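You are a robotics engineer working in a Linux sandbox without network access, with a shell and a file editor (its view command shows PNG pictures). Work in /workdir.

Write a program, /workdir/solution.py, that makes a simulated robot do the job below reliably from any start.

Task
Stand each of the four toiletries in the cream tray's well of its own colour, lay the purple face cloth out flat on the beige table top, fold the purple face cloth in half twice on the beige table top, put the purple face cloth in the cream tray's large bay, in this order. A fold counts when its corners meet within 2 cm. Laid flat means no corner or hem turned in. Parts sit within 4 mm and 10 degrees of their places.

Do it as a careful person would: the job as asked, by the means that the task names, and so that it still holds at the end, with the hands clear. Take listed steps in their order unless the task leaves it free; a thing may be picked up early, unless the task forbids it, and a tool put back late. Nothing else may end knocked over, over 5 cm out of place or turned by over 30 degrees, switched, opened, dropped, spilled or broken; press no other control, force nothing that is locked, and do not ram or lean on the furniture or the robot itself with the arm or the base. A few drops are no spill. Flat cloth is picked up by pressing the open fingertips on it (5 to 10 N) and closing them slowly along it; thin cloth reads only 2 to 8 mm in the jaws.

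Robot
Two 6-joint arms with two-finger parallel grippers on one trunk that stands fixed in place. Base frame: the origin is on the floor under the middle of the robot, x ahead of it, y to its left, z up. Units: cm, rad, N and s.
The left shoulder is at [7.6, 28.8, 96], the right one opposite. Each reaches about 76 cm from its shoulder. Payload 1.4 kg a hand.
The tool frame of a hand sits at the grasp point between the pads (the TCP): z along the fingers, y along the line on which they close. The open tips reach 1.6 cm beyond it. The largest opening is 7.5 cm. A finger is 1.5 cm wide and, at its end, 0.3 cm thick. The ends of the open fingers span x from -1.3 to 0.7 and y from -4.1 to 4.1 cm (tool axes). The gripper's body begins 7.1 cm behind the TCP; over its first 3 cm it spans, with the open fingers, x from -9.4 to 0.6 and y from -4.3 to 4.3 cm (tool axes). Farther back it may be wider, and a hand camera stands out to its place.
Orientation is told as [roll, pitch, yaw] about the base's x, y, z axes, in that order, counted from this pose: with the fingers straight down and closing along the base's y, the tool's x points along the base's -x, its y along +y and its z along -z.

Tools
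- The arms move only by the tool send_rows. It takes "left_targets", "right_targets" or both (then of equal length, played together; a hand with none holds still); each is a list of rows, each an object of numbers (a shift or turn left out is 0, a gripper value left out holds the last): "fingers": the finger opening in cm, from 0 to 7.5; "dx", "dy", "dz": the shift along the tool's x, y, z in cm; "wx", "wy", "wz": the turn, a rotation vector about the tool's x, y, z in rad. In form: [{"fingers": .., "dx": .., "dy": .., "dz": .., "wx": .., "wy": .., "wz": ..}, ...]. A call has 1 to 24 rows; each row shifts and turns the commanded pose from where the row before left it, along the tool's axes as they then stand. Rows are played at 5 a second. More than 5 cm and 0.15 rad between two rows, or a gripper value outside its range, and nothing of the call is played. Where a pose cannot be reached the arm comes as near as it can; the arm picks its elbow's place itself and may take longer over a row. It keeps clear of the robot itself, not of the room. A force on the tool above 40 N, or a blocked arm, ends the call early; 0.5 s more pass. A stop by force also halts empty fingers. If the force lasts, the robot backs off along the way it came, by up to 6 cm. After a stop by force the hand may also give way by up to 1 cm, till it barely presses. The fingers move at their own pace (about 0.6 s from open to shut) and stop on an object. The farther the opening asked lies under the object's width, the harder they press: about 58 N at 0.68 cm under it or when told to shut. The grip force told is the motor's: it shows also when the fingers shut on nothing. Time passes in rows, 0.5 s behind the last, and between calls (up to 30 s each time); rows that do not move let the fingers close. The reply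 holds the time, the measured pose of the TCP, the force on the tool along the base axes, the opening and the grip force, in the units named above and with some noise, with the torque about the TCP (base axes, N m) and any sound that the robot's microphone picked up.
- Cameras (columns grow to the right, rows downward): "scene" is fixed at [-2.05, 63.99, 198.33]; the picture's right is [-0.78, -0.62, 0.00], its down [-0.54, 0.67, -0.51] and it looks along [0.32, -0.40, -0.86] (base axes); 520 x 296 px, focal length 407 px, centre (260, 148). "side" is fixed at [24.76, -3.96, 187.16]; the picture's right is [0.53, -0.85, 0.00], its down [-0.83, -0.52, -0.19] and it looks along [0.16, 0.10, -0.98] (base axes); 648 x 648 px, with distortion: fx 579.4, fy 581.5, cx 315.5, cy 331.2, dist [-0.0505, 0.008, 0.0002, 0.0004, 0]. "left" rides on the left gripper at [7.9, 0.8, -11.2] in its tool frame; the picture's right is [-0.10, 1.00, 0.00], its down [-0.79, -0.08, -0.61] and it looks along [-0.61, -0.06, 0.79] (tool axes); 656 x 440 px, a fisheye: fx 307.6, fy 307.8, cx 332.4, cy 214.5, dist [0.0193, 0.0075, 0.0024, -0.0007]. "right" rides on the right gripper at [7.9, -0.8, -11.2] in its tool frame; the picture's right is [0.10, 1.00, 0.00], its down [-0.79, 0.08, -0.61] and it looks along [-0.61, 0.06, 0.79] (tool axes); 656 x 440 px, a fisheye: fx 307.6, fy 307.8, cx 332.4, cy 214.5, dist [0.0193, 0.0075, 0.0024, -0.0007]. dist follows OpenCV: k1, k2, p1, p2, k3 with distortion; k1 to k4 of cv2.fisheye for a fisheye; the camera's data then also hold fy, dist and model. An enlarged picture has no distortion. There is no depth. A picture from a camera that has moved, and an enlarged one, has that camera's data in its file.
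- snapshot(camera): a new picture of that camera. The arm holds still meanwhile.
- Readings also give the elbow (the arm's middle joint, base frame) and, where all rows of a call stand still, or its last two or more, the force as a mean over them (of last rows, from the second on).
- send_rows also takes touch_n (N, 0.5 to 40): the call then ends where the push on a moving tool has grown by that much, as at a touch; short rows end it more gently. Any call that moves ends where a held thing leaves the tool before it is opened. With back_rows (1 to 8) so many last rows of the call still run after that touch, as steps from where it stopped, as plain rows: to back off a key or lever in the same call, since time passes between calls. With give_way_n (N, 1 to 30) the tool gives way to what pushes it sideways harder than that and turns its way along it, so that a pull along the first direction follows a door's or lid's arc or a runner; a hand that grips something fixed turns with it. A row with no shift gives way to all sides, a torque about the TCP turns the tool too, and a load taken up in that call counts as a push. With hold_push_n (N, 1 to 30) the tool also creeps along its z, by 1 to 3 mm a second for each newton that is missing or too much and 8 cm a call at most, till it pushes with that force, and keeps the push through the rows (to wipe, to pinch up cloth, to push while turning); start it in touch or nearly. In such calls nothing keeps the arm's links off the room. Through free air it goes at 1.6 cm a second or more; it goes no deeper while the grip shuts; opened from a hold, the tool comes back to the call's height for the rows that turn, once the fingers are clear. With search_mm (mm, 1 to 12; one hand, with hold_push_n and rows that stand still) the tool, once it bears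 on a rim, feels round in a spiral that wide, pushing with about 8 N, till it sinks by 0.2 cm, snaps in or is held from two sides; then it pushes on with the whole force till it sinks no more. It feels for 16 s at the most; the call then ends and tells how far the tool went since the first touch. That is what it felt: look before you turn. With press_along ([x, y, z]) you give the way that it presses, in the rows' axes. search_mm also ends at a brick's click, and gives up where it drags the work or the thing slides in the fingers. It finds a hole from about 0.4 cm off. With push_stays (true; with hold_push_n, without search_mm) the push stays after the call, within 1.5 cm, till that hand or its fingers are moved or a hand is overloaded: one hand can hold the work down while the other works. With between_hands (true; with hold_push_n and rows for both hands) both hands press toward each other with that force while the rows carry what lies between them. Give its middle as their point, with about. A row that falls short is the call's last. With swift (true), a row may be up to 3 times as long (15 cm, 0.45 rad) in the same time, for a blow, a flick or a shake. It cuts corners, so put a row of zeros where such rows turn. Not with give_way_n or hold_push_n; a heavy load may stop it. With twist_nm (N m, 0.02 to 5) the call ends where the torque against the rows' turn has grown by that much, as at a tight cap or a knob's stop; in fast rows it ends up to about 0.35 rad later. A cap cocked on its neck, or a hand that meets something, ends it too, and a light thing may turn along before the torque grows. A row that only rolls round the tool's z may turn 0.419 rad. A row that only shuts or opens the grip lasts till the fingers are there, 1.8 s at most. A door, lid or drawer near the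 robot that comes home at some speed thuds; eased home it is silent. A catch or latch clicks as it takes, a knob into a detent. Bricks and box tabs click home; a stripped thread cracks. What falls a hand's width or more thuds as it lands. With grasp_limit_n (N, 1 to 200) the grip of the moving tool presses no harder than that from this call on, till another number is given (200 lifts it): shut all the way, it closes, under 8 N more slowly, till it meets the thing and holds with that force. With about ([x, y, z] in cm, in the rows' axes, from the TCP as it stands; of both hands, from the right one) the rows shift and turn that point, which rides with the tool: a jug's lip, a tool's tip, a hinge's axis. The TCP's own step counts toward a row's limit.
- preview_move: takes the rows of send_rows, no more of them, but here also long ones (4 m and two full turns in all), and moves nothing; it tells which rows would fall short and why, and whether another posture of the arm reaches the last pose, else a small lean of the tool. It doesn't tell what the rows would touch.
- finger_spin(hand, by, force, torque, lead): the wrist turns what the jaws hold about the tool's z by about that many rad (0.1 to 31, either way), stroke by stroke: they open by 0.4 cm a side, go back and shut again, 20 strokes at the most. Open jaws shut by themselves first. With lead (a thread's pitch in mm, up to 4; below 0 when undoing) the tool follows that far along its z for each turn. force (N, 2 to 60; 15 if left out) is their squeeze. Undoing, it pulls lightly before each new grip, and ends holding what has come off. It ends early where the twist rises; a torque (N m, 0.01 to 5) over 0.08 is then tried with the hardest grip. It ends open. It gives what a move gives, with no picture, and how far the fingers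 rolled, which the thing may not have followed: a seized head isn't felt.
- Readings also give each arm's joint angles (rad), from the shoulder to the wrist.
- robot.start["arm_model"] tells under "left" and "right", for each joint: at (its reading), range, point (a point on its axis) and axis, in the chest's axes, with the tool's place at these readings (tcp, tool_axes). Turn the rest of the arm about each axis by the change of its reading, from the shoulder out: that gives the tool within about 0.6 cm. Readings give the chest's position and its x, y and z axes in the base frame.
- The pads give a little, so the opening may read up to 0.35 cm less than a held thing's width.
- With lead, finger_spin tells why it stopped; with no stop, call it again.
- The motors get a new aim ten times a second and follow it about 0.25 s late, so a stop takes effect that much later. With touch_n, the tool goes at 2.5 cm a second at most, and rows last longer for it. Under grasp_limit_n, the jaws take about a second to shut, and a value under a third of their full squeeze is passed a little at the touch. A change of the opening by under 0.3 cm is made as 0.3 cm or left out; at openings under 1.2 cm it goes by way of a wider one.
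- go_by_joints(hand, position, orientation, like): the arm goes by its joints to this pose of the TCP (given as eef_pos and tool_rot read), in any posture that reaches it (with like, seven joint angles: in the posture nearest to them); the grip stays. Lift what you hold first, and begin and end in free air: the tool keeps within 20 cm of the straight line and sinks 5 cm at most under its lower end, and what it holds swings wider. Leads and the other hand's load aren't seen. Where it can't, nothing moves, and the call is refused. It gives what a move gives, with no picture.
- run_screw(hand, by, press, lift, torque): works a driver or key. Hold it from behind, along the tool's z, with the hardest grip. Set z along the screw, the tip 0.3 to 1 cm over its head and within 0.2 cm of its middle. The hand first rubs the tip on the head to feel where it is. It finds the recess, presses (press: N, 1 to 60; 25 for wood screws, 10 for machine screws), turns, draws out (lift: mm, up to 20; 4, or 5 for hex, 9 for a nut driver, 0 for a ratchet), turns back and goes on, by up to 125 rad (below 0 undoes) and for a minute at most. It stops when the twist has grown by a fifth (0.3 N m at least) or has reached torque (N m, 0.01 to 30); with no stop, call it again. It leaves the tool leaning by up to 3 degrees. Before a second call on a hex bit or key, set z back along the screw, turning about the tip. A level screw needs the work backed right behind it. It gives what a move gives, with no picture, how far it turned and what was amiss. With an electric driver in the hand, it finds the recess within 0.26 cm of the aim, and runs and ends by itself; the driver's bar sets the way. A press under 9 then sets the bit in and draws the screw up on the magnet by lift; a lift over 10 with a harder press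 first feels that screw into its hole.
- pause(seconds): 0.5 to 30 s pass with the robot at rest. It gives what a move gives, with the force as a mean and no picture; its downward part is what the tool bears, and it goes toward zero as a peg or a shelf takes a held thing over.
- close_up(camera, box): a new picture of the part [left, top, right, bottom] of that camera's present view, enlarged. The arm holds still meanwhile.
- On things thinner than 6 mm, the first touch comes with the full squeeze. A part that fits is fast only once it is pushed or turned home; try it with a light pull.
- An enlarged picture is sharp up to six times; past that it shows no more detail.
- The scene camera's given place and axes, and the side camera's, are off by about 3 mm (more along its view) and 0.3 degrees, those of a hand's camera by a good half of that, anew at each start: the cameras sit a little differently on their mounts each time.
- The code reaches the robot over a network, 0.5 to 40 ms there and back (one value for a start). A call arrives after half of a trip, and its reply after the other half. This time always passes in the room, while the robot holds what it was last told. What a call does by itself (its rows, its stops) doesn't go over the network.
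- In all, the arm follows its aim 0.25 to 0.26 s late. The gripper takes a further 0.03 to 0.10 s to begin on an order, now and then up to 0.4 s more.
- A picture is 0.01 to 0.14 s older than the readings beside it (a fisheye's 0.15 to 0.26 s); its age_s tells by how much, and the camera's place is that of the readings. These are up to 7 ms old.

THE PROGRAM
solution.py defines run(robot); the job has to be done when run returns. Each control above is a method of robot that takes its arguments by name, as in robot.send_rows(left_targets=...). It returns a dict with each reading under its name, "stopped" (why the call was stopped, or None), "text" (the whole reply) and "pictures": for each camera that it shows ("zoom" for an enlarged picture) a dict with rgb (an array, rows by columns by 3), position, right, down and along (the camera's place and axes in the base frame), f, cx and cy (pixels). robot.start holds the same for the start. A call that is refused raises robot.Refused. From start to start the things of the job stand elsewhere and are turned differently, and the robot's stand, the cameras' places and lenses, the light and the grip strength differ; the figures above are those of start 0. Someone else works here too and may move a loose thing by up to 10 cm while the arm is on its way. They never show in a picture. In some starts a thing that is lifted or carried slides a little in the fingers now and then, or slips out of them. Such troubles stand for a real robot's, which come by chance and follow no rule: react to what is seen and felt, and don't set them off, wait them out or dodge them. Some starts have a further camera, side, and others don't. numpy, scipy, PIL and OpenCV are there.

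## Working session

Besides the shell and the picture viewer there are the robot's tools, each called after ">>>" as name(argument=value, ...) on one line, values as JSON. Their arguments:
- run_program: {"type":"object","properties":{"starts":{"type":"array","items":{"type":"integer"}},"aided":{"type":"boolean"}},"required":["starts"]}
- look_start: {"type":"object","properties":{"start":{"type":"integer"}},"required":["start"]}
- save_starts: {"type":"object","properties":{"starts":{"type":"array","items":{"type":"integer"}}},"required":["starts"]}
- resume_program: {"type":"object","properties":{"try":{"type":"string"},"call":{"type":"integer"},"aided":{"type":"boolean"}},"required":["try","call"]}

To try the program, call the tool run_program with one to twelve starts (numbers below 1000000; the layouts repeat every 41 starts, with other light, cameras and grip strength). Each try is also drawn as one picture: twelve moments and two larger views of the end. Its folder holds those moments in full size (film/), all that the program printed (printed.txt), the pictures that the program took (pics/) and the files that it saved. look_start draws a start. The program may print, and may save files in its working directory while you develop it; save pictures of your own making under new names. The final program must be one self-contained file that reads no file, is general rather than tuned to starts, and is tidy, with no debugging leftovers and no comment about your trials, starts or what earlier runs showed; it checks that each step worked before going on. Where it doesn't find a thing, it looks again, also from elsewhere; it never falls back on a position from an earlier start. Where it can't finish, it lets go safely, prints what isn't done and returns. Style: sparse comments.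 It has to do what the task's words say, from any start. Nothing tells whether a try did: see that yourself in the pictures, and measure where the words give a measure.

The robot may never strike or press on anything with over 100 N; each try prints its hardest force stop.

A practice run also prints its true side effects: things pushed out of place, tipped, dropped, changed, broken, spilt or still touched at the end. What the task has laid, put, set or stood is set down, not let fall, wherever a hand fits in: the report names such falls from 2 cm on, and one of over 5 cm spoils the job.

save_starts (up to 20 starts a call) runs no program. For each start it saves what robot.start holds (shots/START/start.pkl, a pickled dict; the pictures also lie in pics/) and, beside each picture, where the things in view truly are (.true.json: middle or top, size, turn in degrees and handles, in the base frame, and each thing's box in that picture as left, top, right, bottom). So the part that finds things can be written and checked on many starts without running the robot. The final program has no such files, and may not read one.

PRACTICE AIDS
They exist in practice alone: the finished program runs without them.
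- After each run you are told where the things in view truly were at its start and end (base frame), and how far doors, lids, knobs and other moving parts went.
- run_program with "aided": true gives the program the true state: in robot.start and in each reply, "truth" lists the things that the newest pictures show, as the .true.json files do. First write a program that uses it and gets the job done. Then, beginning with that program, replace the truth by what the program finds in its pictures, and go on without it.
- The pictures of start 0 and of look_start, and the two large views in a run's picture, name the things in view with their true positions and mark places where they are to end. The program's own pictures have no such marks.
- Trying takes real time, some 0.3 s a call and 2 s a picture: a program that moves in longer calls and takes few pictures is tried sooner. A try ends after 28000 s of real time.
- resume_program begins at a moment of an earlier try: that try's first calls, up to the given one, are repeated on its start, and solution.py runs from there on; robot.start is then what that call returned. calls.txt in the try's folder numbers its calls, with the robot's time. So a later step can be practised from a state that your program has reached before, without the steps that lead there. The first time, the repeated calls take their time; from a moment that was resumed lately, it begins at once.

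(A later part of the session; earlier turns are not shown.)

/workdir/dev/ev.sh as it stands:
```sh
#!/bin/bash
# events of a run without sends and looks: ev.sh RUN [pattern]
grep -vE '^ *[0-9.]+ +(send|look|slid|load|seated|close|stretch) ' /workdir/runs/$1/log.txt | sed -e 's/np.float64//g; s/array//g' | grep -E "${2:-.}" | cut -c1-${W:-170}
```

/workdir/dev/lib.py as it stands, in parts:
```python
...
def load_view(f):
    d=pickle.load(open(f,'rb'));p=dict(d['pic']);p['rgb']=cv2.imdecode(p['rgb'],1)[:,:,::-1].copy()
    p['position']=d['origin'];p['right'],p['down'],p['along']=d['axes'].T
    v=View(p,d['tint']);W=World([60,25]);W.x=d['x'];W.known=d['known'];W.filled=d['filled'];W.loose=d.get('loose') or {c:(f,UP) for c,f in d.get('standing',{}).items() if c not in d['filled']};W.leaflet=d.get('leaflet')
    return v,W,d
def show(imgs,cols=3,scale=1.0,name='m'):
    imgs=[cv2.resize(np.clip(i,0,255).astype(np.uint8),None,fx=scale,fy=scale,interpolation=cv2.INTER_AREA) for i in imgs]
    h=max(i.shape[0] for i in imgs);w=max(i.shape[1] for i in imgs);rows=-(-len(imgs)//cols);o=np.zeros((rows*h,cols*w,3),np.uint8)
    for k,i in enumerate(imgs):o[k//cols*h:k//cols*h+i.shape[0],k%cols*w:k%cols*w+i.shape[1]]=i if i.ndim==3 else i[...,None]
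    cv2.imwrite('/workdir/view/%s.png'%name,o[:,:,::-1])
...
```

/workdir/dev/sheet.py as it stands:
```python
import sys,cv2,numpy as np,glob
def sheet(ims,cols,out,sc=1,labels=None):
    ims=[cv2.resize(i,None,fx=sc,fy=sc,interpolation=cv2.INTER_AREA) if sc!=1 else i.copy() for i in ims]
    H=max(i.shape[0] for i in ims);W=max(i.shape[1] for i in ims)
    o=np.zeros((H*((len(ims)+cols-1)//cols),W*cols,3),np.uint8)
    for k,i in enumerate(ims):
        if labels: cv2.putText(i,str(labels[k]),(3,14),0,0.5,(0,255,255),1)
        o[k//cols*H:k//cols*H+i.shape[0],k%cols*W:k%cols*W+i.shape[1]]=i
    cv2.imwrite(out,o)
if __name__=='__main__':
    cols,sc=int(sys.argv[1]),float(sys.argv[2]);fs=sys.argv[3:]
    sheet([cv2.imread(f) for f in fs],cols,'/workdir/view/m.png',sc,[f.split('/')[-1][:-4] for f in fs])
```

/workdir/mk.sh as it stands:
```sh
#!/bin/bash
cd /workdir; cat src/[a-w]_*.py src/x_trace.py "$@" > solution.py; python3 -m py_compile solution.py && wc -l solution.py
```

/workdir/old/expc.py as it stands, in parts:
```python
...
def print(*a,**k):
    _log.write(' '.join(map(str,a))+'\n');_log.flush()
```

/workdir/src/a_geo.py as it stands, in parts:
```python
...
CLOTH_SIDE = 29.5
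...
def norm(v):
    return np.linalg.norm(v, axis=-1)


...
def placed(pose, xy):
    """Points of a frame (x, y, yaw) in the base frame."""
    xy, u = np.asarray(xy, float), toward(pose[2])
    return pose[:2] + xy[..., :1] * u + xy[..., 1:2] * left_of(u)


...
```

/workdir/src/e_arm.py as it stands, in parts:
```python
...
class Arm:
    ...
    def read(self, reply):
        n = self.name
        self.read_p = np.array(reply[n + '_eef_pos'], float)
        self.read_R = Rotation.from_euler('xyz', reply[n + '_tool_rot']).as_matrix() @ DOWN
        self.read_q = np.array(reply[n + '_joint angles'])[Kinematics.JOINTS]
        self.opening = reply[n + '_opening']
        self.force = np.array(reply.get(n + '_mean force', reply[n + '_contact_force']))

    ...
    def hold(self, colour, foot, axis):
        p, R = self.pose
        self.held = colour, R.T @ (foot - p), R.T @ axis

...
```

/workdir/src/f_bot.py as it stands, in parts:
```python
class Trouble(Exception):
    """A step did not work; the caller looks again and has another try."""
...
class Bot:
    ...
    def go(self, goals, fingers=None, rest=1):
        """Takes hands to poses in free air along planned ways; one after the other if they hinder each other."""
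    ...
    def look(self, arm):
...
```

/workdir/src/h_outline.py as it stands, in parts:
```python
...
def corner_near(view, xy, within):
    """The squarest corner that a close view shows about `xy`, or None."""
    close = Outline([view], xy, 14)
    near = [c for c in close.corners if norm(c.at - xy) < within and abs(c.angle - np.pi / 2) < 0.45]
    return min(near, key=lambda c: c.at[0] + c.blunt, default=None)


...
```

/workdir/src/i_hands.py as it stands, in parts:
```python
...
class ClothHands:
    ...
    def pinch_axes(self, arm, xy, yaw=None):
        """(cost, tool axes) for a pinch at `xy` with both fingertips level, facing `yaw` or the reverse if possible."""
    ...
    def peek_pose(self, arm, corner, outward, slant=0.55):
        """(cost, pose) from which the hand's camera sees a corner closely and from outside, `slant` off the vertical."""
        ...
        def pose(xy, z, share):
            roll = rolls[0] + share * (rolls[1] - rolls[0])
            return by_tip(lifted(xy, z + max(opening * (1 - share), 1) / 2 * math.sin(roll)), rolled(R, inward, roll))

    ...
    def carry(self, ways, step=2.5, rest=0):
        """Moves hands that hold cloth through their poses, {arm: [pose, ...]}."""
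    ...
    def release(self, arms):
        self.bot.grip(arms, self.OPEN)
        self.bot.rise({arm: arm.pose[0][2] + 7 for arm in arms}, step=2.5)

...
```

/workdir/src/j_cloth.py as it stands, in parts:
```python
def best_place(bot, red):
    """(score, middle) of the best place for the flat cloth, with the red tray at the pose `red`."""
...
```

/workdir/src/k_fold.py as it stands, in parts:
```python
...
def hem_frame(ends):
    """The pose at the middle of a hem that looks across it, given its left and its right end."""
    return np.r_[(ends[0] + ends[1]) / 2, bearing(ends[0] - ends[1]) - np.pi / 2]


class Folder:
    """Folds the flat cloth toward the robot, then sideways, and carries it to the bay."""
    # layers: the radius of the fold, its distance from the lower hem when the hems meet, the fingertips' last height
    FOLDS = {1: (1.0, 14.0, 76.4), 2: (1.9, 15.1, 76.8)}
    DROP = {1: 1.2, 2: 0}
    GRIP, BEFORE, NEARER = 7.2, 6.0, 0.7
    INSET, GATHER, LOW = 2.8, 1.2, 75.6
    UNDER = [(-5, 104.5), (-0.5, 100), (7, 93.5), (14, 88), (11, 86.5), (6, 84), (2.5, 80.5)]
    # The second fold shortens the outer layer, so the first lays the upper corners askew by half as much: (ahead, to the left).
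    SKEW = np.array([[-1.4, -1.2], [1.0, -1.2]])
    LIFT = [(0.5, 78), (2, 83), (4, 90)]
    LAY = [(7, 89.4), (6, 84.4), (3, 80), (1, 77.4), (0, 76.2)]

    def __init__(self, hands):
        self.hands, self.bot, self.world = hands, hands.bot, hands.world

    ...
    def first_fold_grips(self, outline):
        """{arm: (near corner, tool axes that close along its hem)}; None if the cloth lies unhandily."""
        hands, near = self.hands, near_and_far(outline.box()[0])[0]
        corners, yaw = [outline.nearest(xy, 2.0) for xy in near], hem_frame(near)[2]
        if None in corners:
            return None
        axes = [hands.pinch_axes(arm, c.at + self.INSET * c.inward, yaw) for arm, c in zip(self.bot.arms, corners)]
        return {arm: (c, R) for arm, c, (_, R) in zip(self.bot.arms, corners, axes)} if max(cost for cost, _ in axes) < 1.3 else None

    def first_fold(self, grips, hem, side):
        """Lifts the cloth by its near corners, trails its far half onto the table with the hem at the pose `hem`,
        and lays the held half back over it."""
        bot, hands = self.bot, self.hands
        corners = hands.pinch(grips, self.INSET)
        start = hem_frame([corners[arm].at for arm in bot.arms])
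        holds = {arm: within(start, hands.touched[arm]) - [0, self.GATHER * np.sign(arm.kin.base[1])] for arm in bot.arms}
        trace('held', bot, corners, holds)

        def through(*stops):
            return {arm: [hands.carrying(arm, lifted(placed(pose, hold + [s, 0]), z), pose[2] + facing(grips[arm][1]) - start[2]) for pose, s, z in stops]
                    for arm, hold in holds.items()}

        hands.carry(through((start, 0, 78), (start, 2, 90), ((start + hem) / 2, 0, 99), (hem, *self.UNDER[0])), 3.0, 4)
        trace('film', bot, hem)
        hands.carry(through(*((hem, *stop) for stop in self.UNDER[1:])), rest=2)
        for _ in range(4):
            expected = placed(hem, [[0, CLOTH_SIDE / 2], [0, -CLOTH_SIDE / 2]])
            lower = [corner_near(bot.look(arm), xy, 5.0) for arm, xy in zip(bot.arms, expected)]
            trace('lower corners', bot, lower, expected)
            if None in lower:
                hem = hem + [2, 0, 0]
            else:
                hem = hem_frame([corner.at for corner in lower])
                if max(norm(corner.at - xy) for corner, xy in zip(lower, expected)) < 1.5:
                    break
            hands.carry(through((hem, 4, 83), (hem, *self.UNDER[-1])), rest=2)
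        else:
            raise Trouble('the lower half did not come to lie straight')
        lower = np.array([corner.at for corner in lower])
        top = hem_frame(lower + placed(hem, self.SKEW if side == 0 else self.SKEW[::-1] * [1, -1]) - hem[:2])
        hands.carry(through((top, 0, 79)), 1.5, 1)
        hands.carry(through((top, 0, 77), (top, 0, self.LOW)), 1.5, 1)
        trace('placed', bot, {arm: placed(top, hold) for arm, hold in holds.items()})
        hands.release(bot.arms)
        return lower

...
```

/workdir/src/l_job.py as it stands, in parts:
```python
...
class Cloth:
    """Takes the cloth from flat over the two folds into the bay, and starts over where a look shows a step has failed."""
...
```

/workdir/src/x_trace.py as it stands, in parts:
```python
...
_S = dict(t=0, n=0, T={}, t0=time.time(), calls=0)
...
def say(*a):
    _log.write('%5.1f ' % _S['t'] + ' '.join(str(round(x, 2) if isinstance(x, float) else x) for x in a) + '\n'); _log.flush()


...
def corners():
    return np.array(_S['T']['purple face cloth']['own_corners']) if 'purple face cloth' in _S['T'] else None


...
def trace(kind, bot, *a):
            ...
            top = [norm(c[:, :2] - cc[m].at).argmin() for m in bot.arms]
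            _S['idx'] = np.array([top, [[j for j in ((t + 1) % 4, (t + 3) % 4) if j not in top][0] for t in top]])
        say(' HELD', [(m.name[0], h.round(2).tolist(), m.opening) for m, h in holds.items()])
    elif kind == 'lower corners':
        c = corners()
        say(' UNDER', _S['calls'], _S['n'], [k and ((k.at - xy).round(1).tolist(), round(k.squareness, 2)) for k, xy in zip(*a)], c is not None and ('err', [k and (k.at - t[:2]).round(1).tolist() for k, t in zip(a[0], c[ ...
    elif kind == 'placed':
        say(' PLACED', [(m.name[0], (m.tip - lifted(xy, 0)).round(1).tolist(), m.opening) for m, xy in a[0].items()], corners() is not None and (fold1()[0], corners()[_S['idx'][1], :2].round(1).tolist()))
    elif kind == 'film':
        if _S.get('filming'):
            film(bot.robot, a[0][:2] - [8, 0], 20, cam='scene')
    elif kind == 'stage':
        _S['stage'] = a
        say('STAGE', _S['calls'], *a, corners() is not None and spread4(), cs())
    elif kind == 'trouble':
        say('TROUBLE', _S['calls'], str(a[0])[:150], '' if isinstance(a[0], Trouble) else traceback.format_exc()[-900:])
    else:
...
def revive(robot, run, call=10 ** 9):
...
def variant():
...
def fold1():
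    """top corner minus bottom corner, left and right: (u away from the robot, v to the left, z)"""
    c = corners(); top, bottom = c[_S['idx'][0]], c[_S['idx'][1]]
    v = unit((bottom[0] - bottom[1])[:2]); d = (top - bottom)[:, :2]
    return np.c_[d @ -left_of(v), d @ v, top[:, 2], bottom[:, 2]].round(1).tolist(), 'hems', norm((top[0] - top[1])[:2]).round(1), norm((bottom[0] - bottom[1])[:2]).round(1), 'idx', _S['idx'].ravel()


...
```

>>> resume_program(try="044_start76", call=56, aided=true)

```text
start 76: the program ran to its end; ended at 160 s after 49 calls; force stops 0; side effects: none; picture: runs/047_start76/film.png
truly, at the start (base frame, cm): cream shower kit tray middle [39.2, 40.5, 75.7], turned -92.0 degrees; shower gel bottle middle [36.5, -30.9, 79.8], turned -109.0 degrees; shampoo bottle middle [39.0, -23.3, 79.3], turned -109.0 degrees; hand cream jar middle [31.4, -20.8, 76.9], turned -109.0 degrees; deodorant stick middle [28.9, -28.3, 78.1], turned -109.0 degrees; purple face cloth middle [58.8, -30.9, 75.8], its own corners [[58.9, -29.1, 74.3], [70.1, -24.6, 74.3], [53.0, -39.1, 74.3], [43.4, -26.6, 74.4]], 40% lying open; beige table top top [59.5, 18.0, 74.0], turned -90.0 degrees; cream tray's large bay top [39.4, 44.8, 74.4], turned -92.0 degrees; red toiletry tray middle [34.0, -25.8, 74.6], turned -109.0 degrees; glass cleaner spray middle [42.8, -59.0, 99.0], turned -6.0 degrees; glass cleaner trigger middle [39.4, -58.6, 108.2], turned to -0.0 degrees (shut 0.0, open 20.0); sanitiser trigger middle [52.4, -57.8, 108.2], turned to -0.0 degrees (shut 0.0, open 20.0); sanitiser spray middle [55.8, -58.1, 99.0], turned -5.0 degrees
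truly, at the end (base frame, cm): cream shower kit tray middle [39.2, 40.5, 75.7], turned -92.0 degrees; shower gel bottle middle [36.5, -30.9, 79.8], turned -109.0 degrees; shampoo bottle middle [39.0, -23.3, 79.3], turned -109.0 degrees; hand cream jar middle [31.4, -20.8, 76.9], turned -109.0 degrees; deodorant stick middle [28.9, -28.3, 78.1], turned -109.0 degrees; purple face cloth middle [41.8, -2.6, 75.3], its own corners [[37.2, -7.3, 78.8], [37.3, -10.7, 74.4], [33.6, -10.1, 74.3], [35.1, -10.4, 75.4]], 28% lying open; beige table top top [59.5, 18.0, 74.0], turned -90.0 degrees; cream tray's large bay top [39.4, 44.8, 74.4], turned -92.0 degrees; red toiletry tray middle [34.0, -25.8, 74.6], turned -109.0 degrees; glass cleaner trigger middle [39.4, -58.6, 108.2], turned to -0.0 degrees (shut 0.0, open 20.0); glass cleaner spray middle [42.8, -59.0, 99.0], turned -6.0 degrees; descaler spray middle [43.4, -68.5, 99.0], turned 13.0 degrees; sanitiser trigger middle [52.4, -57.8, 108.2], turned to -0.0 degrees (shut 0.0, open 20.0); sanitiser spray middle [55.8, -58.1, 99.0], turned -5.0 degrees; toilet gel bottle middle [44.7, -78.9, 97.4], turned 15.0 degrees
truly, parts that move: glass cleaner trigger turns from 0 (shut) to 20 (open) degrees: -0 at the start, -0 to -0 on the way, -0 at the end; sanitiser trigger turns from 0 (shut) to 20 (open) degrees: -0 at the start, -0 to -0 on the way, -0 at the end; bathroom cleaner trigger turns from 0 (shut) to 20 (open) degrees: -0 at the start, -0 to -0 on the way, -0 at the end; descaler trigger turns from 0 (shut) to 20 (open) degrees: -0 at the start, -0 to -0 on the way, -0 at the end
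160.0 49 425
```

```bash
cd /workdir; W=260 dev/ev.sh 047_start76 | grep -v FILM
```

```text
 98.5 OUTLINE 1 seen 1.0 area 1.03 open 1.0 [[58.8, 19.5, 75.0], [58.2, -10.1, 74.3], [29.0, -9.5, 74.5], [29.4, 19.7, 75.2]] call 3
106.4  PINCH [('l', 0.34, [-0.0, -0.5, 74.2], [-0.0, 1.0, 18.0], 0, 0), ('r', 0.38, [0.0, 0.6, 74.2], [1.0, 1.0, 13.0], 0, 0)]
106.4  HELD [('l', [1.83, 11.5], 0.34), ('r', [2.09, -11.56], 0.38)]
115.5  UNDER 15 6 [([2.1, -1.5], (0.91)), ([4.8, -1.4], (0.76))] ('err', [[0.0, -0.0], [0.1, -0.0]], [[34.6, 18.3, 74.3], [37.2, -11.1, 74.7]])
118.1  UNDER 18 8 [([0.0, 0.1], (0.96)), ([0.0, 0.1], (0.88))] ('err', [[0.0, 0.1], [0.1, 0.1]], [[34.6, 18.3, 74.3], [37.2, -11.1, 74.6]])
121.4  PLACED [('l', [-0.1, -0.2, 75.5], 0.32), ('r', [0.1, -0.1, 75.6], 0.22)] ([[-0.8, -3.4, 74.5, 74.3], [0.2, 0.7, 76.8, 74.3]], [[34.6, 18.3], [37.2, -11.1]])
123.7 F1 22 8 [[-2.7, -1.7, 74.3, 74.3], [-3.4, 1.4, 74.3, 74.4]] hems 25.6 28.7 idx [3 2 0 1]
127.9 OUTLINE 5 seen 1.0 area 0.53 open 0.52 [[34.5, 18.0, 74.3], [37.1, -10.6, 74.4], [33.6, -9.5, 74.3], [32.0, 16.1, 74.3]] call 28
139.5  SCOOP left 0.61 shift 0.02 facing 6 lean 0 [ 1.  2. 10.] [[35.9, 16.4, 75.4], [37.3, -10.6, 74.4], [33.7, -9.5, 74.3], [33.0, 17.0, 75.1]]
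143.9  LOWER 37 [('l', 16.47, 5.8, 0.56)] view 14 [[37.1, -3.9, 79.5], [37.3, -10.6, 74.5], [33.6, -9.9, 74.3], [34.6, -7.5, 77.6]]
145.8  LOWER 39 [('l', 15.36, 3.8, 0.56)] view 15 [[37.3, -5.7, 79.6], [37.3, -10.7, 74.5], [33.6, -10.1, 74.3], [34.6, -9.2, 77.8]]
153.1 OUTLINE 6 seen 1.0 area 0.28 open 0.28 [[37.2, -7.3, 78.8], [37.3, -10.7, 74.4], [33.6, -10.1, 74.3], [35.1, -10.4, 75.4]] call 45
153.1 F2 45 L1 [37.3, -10.7, 74.4] L2..4 [[-3.7, -0.6, 74.3], [-2.2, -0.3, 75.4], [-0.1, -3.4, 78.8]] spread 4.6
160.0  peek 7 [ 33.6  -11.01] [-8.  -7.1 18.9]
```

```bash
cd /workdir; export OMP_NUM_THREADS=1; python3 - <<'E'
exec(open('dev/lib.py').read())
ims=[load_view('runs/047_start76/v%03d.pkl'%n)[0].raw[:330,80:580] for n in (5,6,7,8,9,10)]
show(ims,2,1.3)
E
ls runs/047_start76/c*
```

```text
runs/047_start76/c01_o.png
runs/047_start76/c02_n.png
runs/047_start76/c03_n.png
runs/047_start76/c04_f.png
runs/047_start76/c05_o.png
runs/047_start76/c06_o.png
runs/047_start76/calls.txt
```

View /workdir/view/m.png

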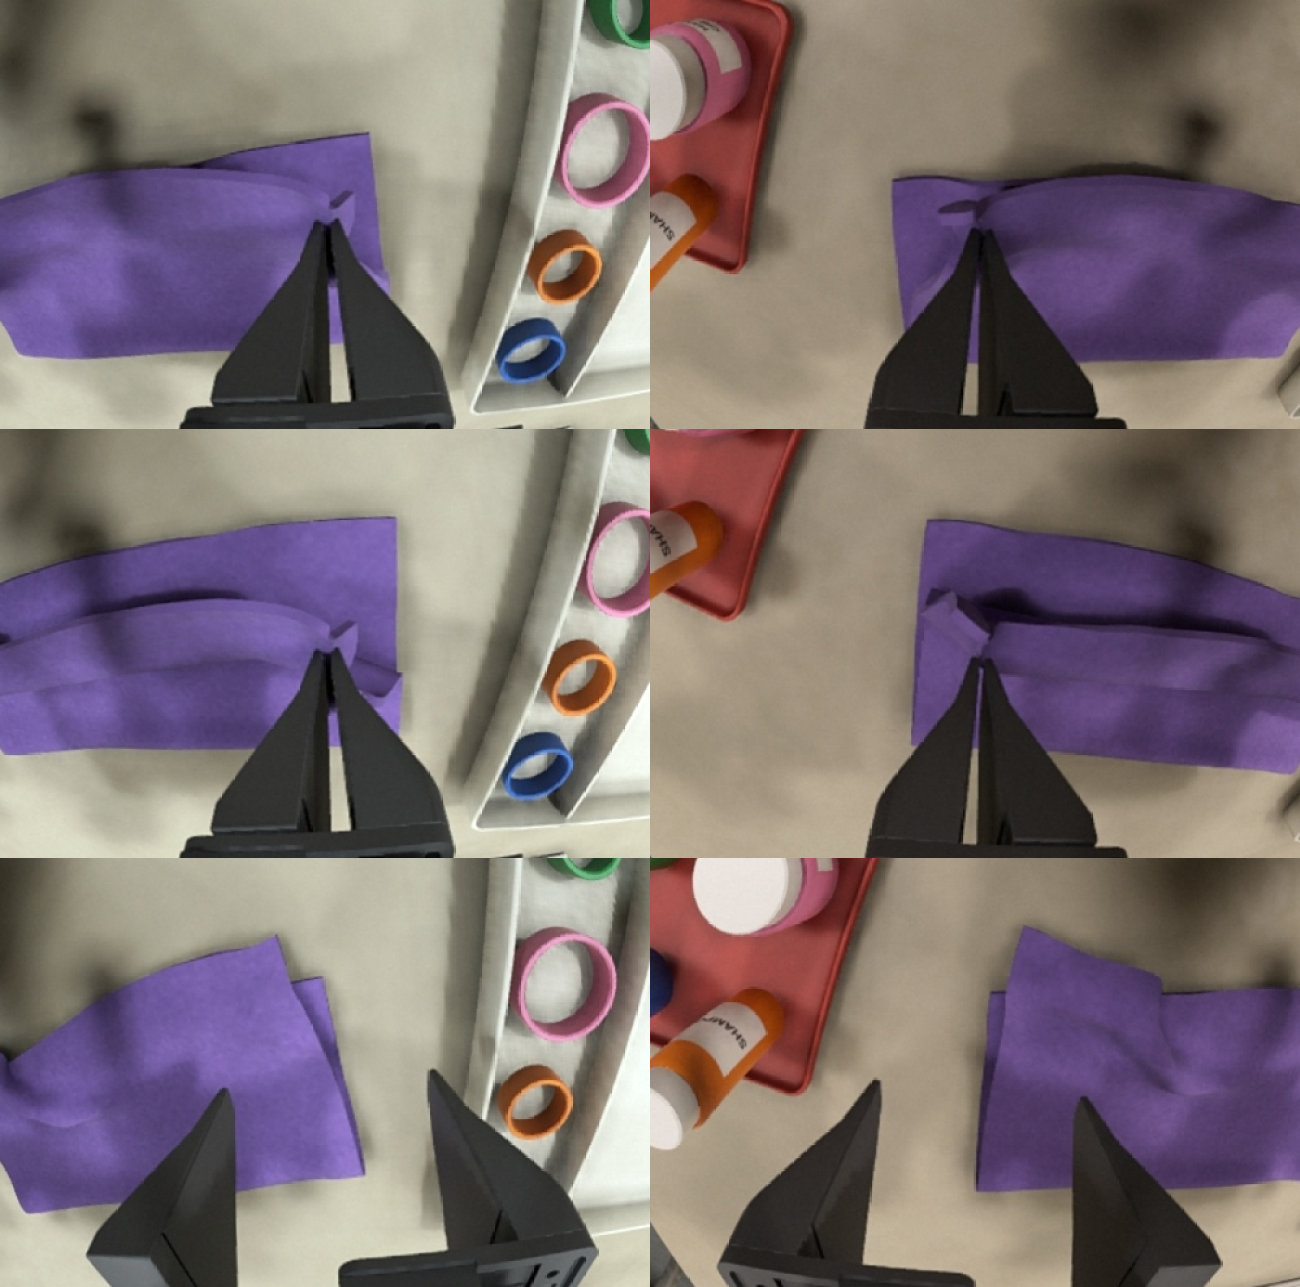

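```bash
cd /workdir; python3 - <<'E'
s=open('src/k_fold.py').read()
a=s.index("        hands.carry(through((start, 0, 78), (start, 2, 90)"); b=s.index("        lower = np.array([corner.at for corner in lower])")
s=s[:a]+'''        hands.carry(through((start, 0, 78), (start, 2, 90), ((start + hem) / 2, 0, 99), (hem, *self.UNDER[0])), 3.0, 1)
        for _ in range(4):
            lag = holds[bot.left][1] - holds[bot.right][1] - norm(bot.left.tip - bot.right.tip)
            trace('stretch', bot, lag, holds)
            holds = {arm: hold + [0, np.sign(hold[1]) * (0.6 if lag < 1.0 else (self.TAUT - lag) / 2)] for arm, hold in holds.items()}
            if lag >= 1.0:
                break
            hands.carry(through((hem, *self.UNDER[0])), rest=1)
        hands.carry(through(*((hem, *stop) for stop in self.UNDER[1:])), rest=2)
        for _ in range(2):
            expected = placed(hem, [[0, CLOTH_SIDE / 2], [0, -CLOTH_SIDE / 2]])
            lower = [corner_near(bot.look(arm), xy, 6.0) for arm, xy in zip(bot.arms, expected)]
            trace('lower corners', bot, lower, expected)
            if None not in lower:
                hem = hem_frame([corner.at for corner in lower])
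                break
            hands.carry(through((hem, self.UNDER[-1][0] - 2.5, self.UNDER[-1][1])), rest=2)
        else:
            raise Trouble('the lower half did not come to lie straight')
'''+s[b:]
s=s.replace("INSET, GATHER, LOW = 2.8, 1.2, 75.6","INSET, GATHER, LOW, TAUT, TURN = 2.8, 0.8, 75.6, 0.3, 0.0")
s=s.replace("UNDER = [(-5, 104.5), (-0.5, 100), (7, 93.5), (14, 88), (11, 86.5), (6, 84), (2.5, 80.5)]","UNDER = [(-5.5, 104.5), (-1.5, 100), (5, 93.5), (11, 88), (8.5, 86), (4, 82)]")
s=s.replace("axes = [hands.pinch_axes(arm, c.at + self.INSET * c.inward, yaw) for","axes = [hands.pinch_axes(arm, c.at + self.INSET * c.inward, yaw - self.TURN * np.sign(arm.kin.base[1])) for")
s=s.replace("        hands.carry(through((top, 0, 79)), 1.5, 1)\n","        hands.carry(through((top, 1, 80), (top, 0, 78.5)), 1.5, 1)\n")
s=s.replace("through((top, 0, 77), (top, 0, self.LOW))","through((top, 0, self.LOW))")
s=s.replace("        hands.release(bot.arms)\n        return lower","        trace('glance', bot)\n        hands.release(bot.arms)\n        return lower")
open('src/k_fold.py','w').write(s)
s=open('src/x_trace.py').read()
s=s.replace("    elif kind == 'film':","    elif kind == 'glance':\n        if _S.get('filming'): [bot.look(m) for m in bot.arms]\n    elif kind == 'film':")
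open('src/x_trace.py','w').write(s)
E
cat > src/y_lab.py <<'E'


def run(robot):
    bot = revive(robot, '044_start76', 56); k = variant()
    cloth = Cloth(bot, corners()[:, :2].mean(0)); hands, folder = cloth.hands, cloth.folder
    folder.INSET, folder.TURN, folder.GATHER = [(2.8, 0, 0.8), (2.0, 0.78, 0.8), (2.4, 1.45, 0.0)][k]
    try:
        o = cloth.look(); place = best_place(bot, bot.world.pose('red'))[1]; side = 0; _S['filming'] = True
        grips = folder.first_fold_grips(o)
        cloth.open_corners = folder.first_fold(grips, np.array([32.5, place[1], 0]), side); cloth.centre = cloth.open_corners.mean(0) + [7, 0]
        say('F1', _S['calls'], _S['n'], *fold1())
        bot.go({arm: hands.peek_pose(arm, xy, np.array([-1.0, 0]), 0.25)[1] for arm, xy in zip(bot.arms, cloth.open_corners)}, fingers=7.5, rest=2)
        for arm in bot.arms: bot.look(arm)
    except Exception as e:
        trace('trouble', None, e)
    print(_S['t'], _S['calls'], round(time.time() - _S['t0']))
E
./mk.sh src/y_lab.py; rm -rf view/lock*
```

```text
2577 solution.py
```

>>> resume_program(try="044_start76", call=56, aided=true)

```text
start 76: the program ran to its end; ended at 130 s after 25 calls; force stops 0; side effects: none; picture: runs/048_start76/film.png
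truly, at the start (base frame, cm): cream shower kit tray middle [39.2, 40.5, 75.7], turned -92.0 degrees; shower gel bottle middle [36.5, -30.9, 79.8], turned -109.0 degrees; shampoo bottle middle [39.0, -23.3, 79.3], turned -109.0 degrees; hand cream jar middle [31.4, -20.8, 76.9], turned -109.0 degrees; deodorant stick middle [28.9, -28.3, 78.1], turned -109.0 degrees; purple face cloth middle [58.8, -30.9, 75.8], its own corners [[58.9, -29.1, 74.3], [70.1, -24.6, 74.3], [53.0, -39.1, 74.3], [43.4, -26.6, 74.4]], 40% lying open; beige table top top [59.5, 18.0, 74.0], turned -90.0 degrees; cream tray's large bay top [39.4, 44.8, 74.4], turned -92.0 degrees; red toiletry tray middle [34.0, -25.8, 74.6], turned -109.0 degrees; glass cleaner spray middle [42.8, -59.0, 99.0], turned -6.0 degrees; glass cleaner trigger middle [39.4, -58.6, 108.2], turned to -0.0 degrees (shut 0.0, open 20.0); sanitiser trigger middle [52.4, -57.8, 108.2], turned to -0.0 degrees (shut 0.0, open 20.0); sanitiser spray middle [55.8, -58.1, 99.0], turned -5.0 degrees
truly, at the end (base frame, cm): cream shower kit tray middle [39.2, 40.5, 75.7], turned -92.0 degrees; shower gel bottle middle [36.5, -30.9, 79.8], turned -109.0 degrees; shampoo bottle middle [39.0, -23.3, 79.3], turned -109.0 degrees; hand cream jar middle [31.4, -20.8, 76.9], turned -109.0 degrees; deodorant stick middle [28.9, -28.3, 78.1], turned -109.0 degrees; purple face cloth middle [39.7, 3.5, 74.8], its own corners [[37.9, 17.8, 74.3], [38.3, -10.8, 74.3], [36.7, -11.6, 75.6], [32.0, 16.3, 74.5]], 45% lying open; beige table top top [59.5, 18.0, 74.0], turned -90.0 degrees; cream tray's large bay top [39.4, 44.8, 74.4], turned -92.0 degrees; red toiletry tray middle [34.0, -25.8, 74.6], turned -109.0 degrees; leaflet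 middle [76.5, 20.6, 87.3], turned -84.0 degrees
truly, parts that move: glass cleaner trigger turns from 0 (shut) to 20 (open) degrees: -0 at the start, -0 to -0 on the way, -0 at the end; sanitiser trigger turns from 0 (shut) to 20 (open) degrees: -0 at the start, -0 to -0 on the way, -0 at the end
130.0 25 143
```

>>> resume_program(try="044_start76", call=56, aided=true)

```text
start 76: the program ran to its end; ended at 143 s after 32 calls; force stops 0; side effects: none; picture: runs/049_start76/film.png
truly, at the start (base frame, cm): cream shower kit tray middle [39.2, 40.5, 75.7], turned -92.0 degrees; shower gel bottle middle [36.5, -30.9, 79.8], turned -109.0 degrees; shampoo bottle middle [39.0, -23.3, 79.3], turned -109.0 degrees; hand cream jar middle [31.4, -20.8, 76.9], turned -109.0 degrees; deodorant stick middle [28.9, -28.3, 78.1], turned -109.0 degrees; purple face cloth middle [58.8, -30.9, 75.8], its own corners [[58.9, -29.1, 74.3], [70.1, -24.6, 74.3], [53.0, -39.1, 74.3], [43.4, -26.6, 74.4]], 40% lying open; beige table top top [59.5, 18.0, 74.0], turned -90.0 degrees; cream tray's large bay top [39.4, 44.8, 74.4], turned -92.0 degrees; red toiletry tray middle [34.0, -25.8, 74.6], turned -109.0 degrees; glass cleaner spray middle [42.8, -59.0, 99.0], turned -6.0 degrees; glass cleaner trigger middle [39.4, -58.6, 108.2], turned to -0.0 degrees (shut 0.0, open 20.0); sanitiser trigger middle [52.4, -57.8, 108.2], turned to -0.0 degrees (shut 0.0, open 20.0); sanitiser spray middle [55.8, -58.1, 99.0], turned -5.0 degrees
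truly, at the end (base frame, cm): cream shower kit tray middle [39.2, 40.5, 75.7], turned -92.0 degrees; shower gel bottle middle [36.5, -30.9, 79.8], turned -109.0 degrees; shampoo bottle middle [39.0, -23.3, 79.3], turned -109.0 degrees; hand cream jar middle [31.4, -20.8, 76.9], turned -109.0 degrees; deodorant stick middle [28.9, -28.3, 78.1], turned -109.0 degrees; purple face cloth middle [37.7, 4.9, 74.8], its own corners [[29.2, 18.6, 74.3], [36.3, -10.2, 74.8], [35.2, -10.3, 75.5], [24.5, 13.3, 74.3]], 48% lying open; beige table top top [59.5, 18.0, 74.0], turned -90.0 degrees; cream tray's large bay top [39.4, 44.8, 74.4], turned -92.0 degrees; red toiletry tray middle [34.0, -25.8, 74.6], turned -109.0 degrees; leaflet middle [76.5, 20.6, 87.3], turned -84.0 degrees
truly, parts that move: glass cleaner trigger turns from 0 (shut) to 20 (open) degrees: -0 at the start, -0 to -0 on the way, -0 at the end; sanitiser trigger turns from 0 (shut) to 20 (open) degrees: -0 at the start, -0 to -0 on the way, -0 at the end
142.4 32 201
```

>>> resume_program(try="044_start76", call=56, aided=true)

```text
start 76: the program ran to its end; ended at 133 s after 24 calls; force stops 0; side effects: none; picture: runs/050_start76/film.png
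truly, at the start (base frame, cm): cream shower kit tray middle [39.2, 40.5, 75.7], turned -92.0 degrees; shower gel bottle middle [36.5, -30.9, 79.8], turned -109.0 degrees; shampoo bottle middle [39.0, -23.3, 79.3], turned -109.0 degrees; hand cream jar middle [31.4, -20.8, 76.9], turned -109.0 degrees; deodorant stick middle [28.9, -28.3, 78.1], turned -109.0 degrees; purple face cloth middle [58.8, -30.9, 75.8], its own corners [[58.9, -29.1, 74.3], [70.1, -24.6, 74.3], [53.0, -39.1, 74.3], [43.4, -26.6, 74.4]], 40% lying open; beige table top top [59.5, 18.0, 74.0], turned -90.0 degrees; cream tray's large bay top [39.4, 44.8, 74.4], turned -92.0 degrees; red toiletry tray middle [34.0, -25.8, 74.6], turned -109.0 degrees; glass cleaner spray middle [42.8, -59.0, 99.0], turned -6.0 degrees; glass cleaner trigger middle [39.4, -58.6, 108.2], turned to -0.0 degrees (shut 0.0, open 20.0); sanitiser trigger middle [52.4, -57.8, 108.2], turned to -0.0 degrees (shut 0.0, open 20.0); sanitiser spray middle [55.8, -58.1, 99.0], turned -5.0 degrees
truly, at the end (base frame, cm): cream shower kit tray middle [39.2, 40.5, 75.7], turned -92.0 degrees; shower gel bottle middle [36.5, -30.9, 79.8], turned -109.0 degrees; shampoo bottle middle [39.0, -23.3, 79.3], turned -109.0 degrees; hand cream jar middle [31.4, -20.8, 76.9], turned -109.0 degrees; deodorant stick middle [28.9, -28.3, 78.1], turned -109.0 degrees; purple face cloth middle [36.9, 4.9, 74.7], its own corners [[31.1, 20.1, 74.3], [30.8, -9.6, 74.6], [31.5, -10.5, 75.1], [28.3, 18.6, 74.5]], 51% lying open; beige table top top [59.5, 18.0, 74.0], turned -90.0 degrees; cream tray's large bay top [39.4, 44.8, 74.4], turned -92.0 degrees; red toiletry tray middle [34.0, -25.8, 74.6], turned -109.0 degrees; leaflet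 middle [76.5, 20.6, 87.3], turned -84.0 degrees
truly, parts that move: glass cleaner trigger turns from 0 (shut) to 20 (open) degrees: -0 at the start, -0 to -0 on the way, -0 at the end; sanitiser trigger turns from 0 (shut) to 20 (open) degrees: -0 at the start, -0 to -0 on the way, -0 at the end
132.8 24 135
```

```bash
cd /workdir; for r in 048 049 050; do W=260 dev/ev.sh ${r}_start76 | grep -vE 'FILM|OUTL'; grep stretch runs/${r}_start76/log.txt | cut -c1-30; done
```

```text
111.0  PINCH [('l', 0.58, [0.1, -0.5, 74.2], [-1.0, 1.0, 17.0], 0, 0), ('r', 0.65, [-0.1, 0.6, 74.2], [0.0, -0.0, 12.0], 0, 0)]
111.0  HELD [('l', [1.8, 11.81], 0.58), ('r', [2.18, -11.98], 0.65)]
121.6  UNDER 16 6 [([2.2, -1.9], (0.85)), ([3.4, -2.0], (0.91))] ('err', [[-3.5, 0.4], [-2.7, -0.7]], [[38.2, 17.4, 74.3], [38.6, -11.1, 74.3]])
125.1  PLACED [('l', [0.3, -0.6, 75.9], 0.49), ('r', [0.1, 0.7, 75.6], 0.31)] ([[-4.2, -2.1, 75.9, 74.3], [-1.3, -0.1, 75.2, 74.2]], [[38.2, 17.4], [38.6, -11.1]])
128.5 F1 22 8 [[-5.9, -1.4, 74.5, 74.3], [-1.6, -0.8, 75.6, 74.3]] hems 28.3 28.6 idx [3 2 0 1]
114.6 stretch 10 -0.15 {<<run_
115.5 stretch 11 0.13 {<<run_p
116.5 stretch 12 0.99 {<<run_p
117.4 stretch 13 1.9 {<<run_pa
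106.6  PINCH [('l', 0.0, [0.1, -0.2, 74.2], [-1.0, 0.0, 18.0], -44, 0), ('r', 0.34, [0.1, 0.3, 74.2], [1.0, 1.0, 13.0], 45, 0)]
120.6  PINCH [('l', 0.68, [0.4, 0.1, 74.1], [-4.0, 0.0, 20.0], -97, 0)]
120.6  HELD [('l', [1.73, 12.01], 0.68), ('r', [1.58, -12.27], 0.34)]
132.2  UNDER 23 7 [([-3.1, -1.2], (0.94)), ([3.6, -0.5], (0.81))] ('err', [[0.1, 0.1], [0.1, 0.1]], [[29.3, 18.5, 74.4], [36.0, -10.3, 74.8]])
136.4  PLACED [('l', [0.7, -0.8, 75.8], 0.36), ('r', [-0.1, 0.4, 75.5], 0.32)] ([[-0.1, -4.1, 75.1, 74.2], [0.9, -0.6, 76.3, 74.8]], [[29.3, 18.6], [36.3, -10.3]])
139.2 F1 29 9 [[-5.8, -4.0, 74.3, 74.3], [-1.1, 0.2, 75.5, 74.7]] hems 25.9 29.7 idx [3 2 0 1]
125.2 stretch 17 -0.01 {<<run_
126.1 stretch 18 0.27 {<<run_p
127.1 stretch 19 0.58 {<<run_p
128.0 stretch 20 1.45 {<<run_p
112.2  PINCH [('l', 0.77, [0.3, 0.1, 74.2], [-2.0, -1.0, 19.0], -83, 0), ('r', 0.38, [0.3, 0.1, 74.2], [-1.0, -1.0, 13.0], 83, 0)]
112.2  HELD [('l', [1.59, 12.71], 0.77), ('r', [1.85, -12.86], 0.38)]
121.9  UNDER 15 6 [([-1.9, 0.1], (0.94)), ([-1.9, 0.1], (0.79))] ('err', [[-0.0, -0.1], [-0.0, 0.2]], [[30.6, 19.9, 74.4], [30.6, -9.8, 74.8]])
125.8  PLACED [('l', [0.5, -0.5, 75.8], 0.29), ('r', [0.3, 0.6, 75.7], 0.36)] ([[-0.8, -1.7, 74.5, 74.3], [2.4, -1.0, 75.5, 74.9]], [[31.0, 20.1], [31.0, -9.7]])
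128.7 F1 21 8 [[-2.8, -1.5, 74.5, 74.3], [0.7, -0.9, 75.1, 74.6]] hems 29.3 29.7 idx [3 2 0 1]
115.8 stretch 10 0.06 {<<run_p
116.8 stretch 11 0.54 {<<run_p
117.7 stretch 12 1.52 {<<run_p
```

```bash
cd /workdir; python3 - <<'E'
s=open('src/k_fold.py').read()
a=s.index("        for _ in range(4):\n            lag ="); b=s.index("        hands.carry(through(*((hem, *stop) for stop in self.UNDER[1:]))")
s=s[:a]+s[b:]
s=s.replace("- [0, self.GATHER * np.sign(arm.kin.base[1])] for","+ [self.GATHER, 0] for")
s=s.replace("INSET, GATHER, LOW, TAUT, TURN = 2.8, 0.8, 75.6, 0.3, 0.0","INSET, GATHER, LOW, TURN = 3.3, 0.8, 75.6, 1.5")
s=s.replace("UNDER = [(-5.5, 104.5), (-1.5, 100), (5, 93.5), (11, 88), (8.5, 86), (4, 82)]","UNDER = [(-5.5, 104.5), (-1.5, 100), (5.5, 93.5), (12, 88), (9, 86), (4, 82)]")
open('src/k_fold.py','w').write(s)
s=open('src/y_lab.py').read()
s=s.replace("folder.INSET, folder.TURN, folder.GATHER = [(2.8, 0, 0.8), (2.0, 0.78, 0.8), (2.4, 1.45, 0.0)][k]","folder.INSET = [3.3, 2.4, 1.6][k]")
open('src/y_lab.py','w').write(s)
E
./mk.sh src/y_lab.py; rm -rf view/lock*; export OMP_NUM_THREADS=1; python3 - <<'E'
exec(open('dev/lib.py').read())
ims=[load_view('runs/050_start76/v%03d.pkl'%n)[0].raw[:330,80:580] for n in (3,4,5,6,7,8,9,10)]
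show(ims,4,0.75)
E
```

```text
2570 solution.py
```

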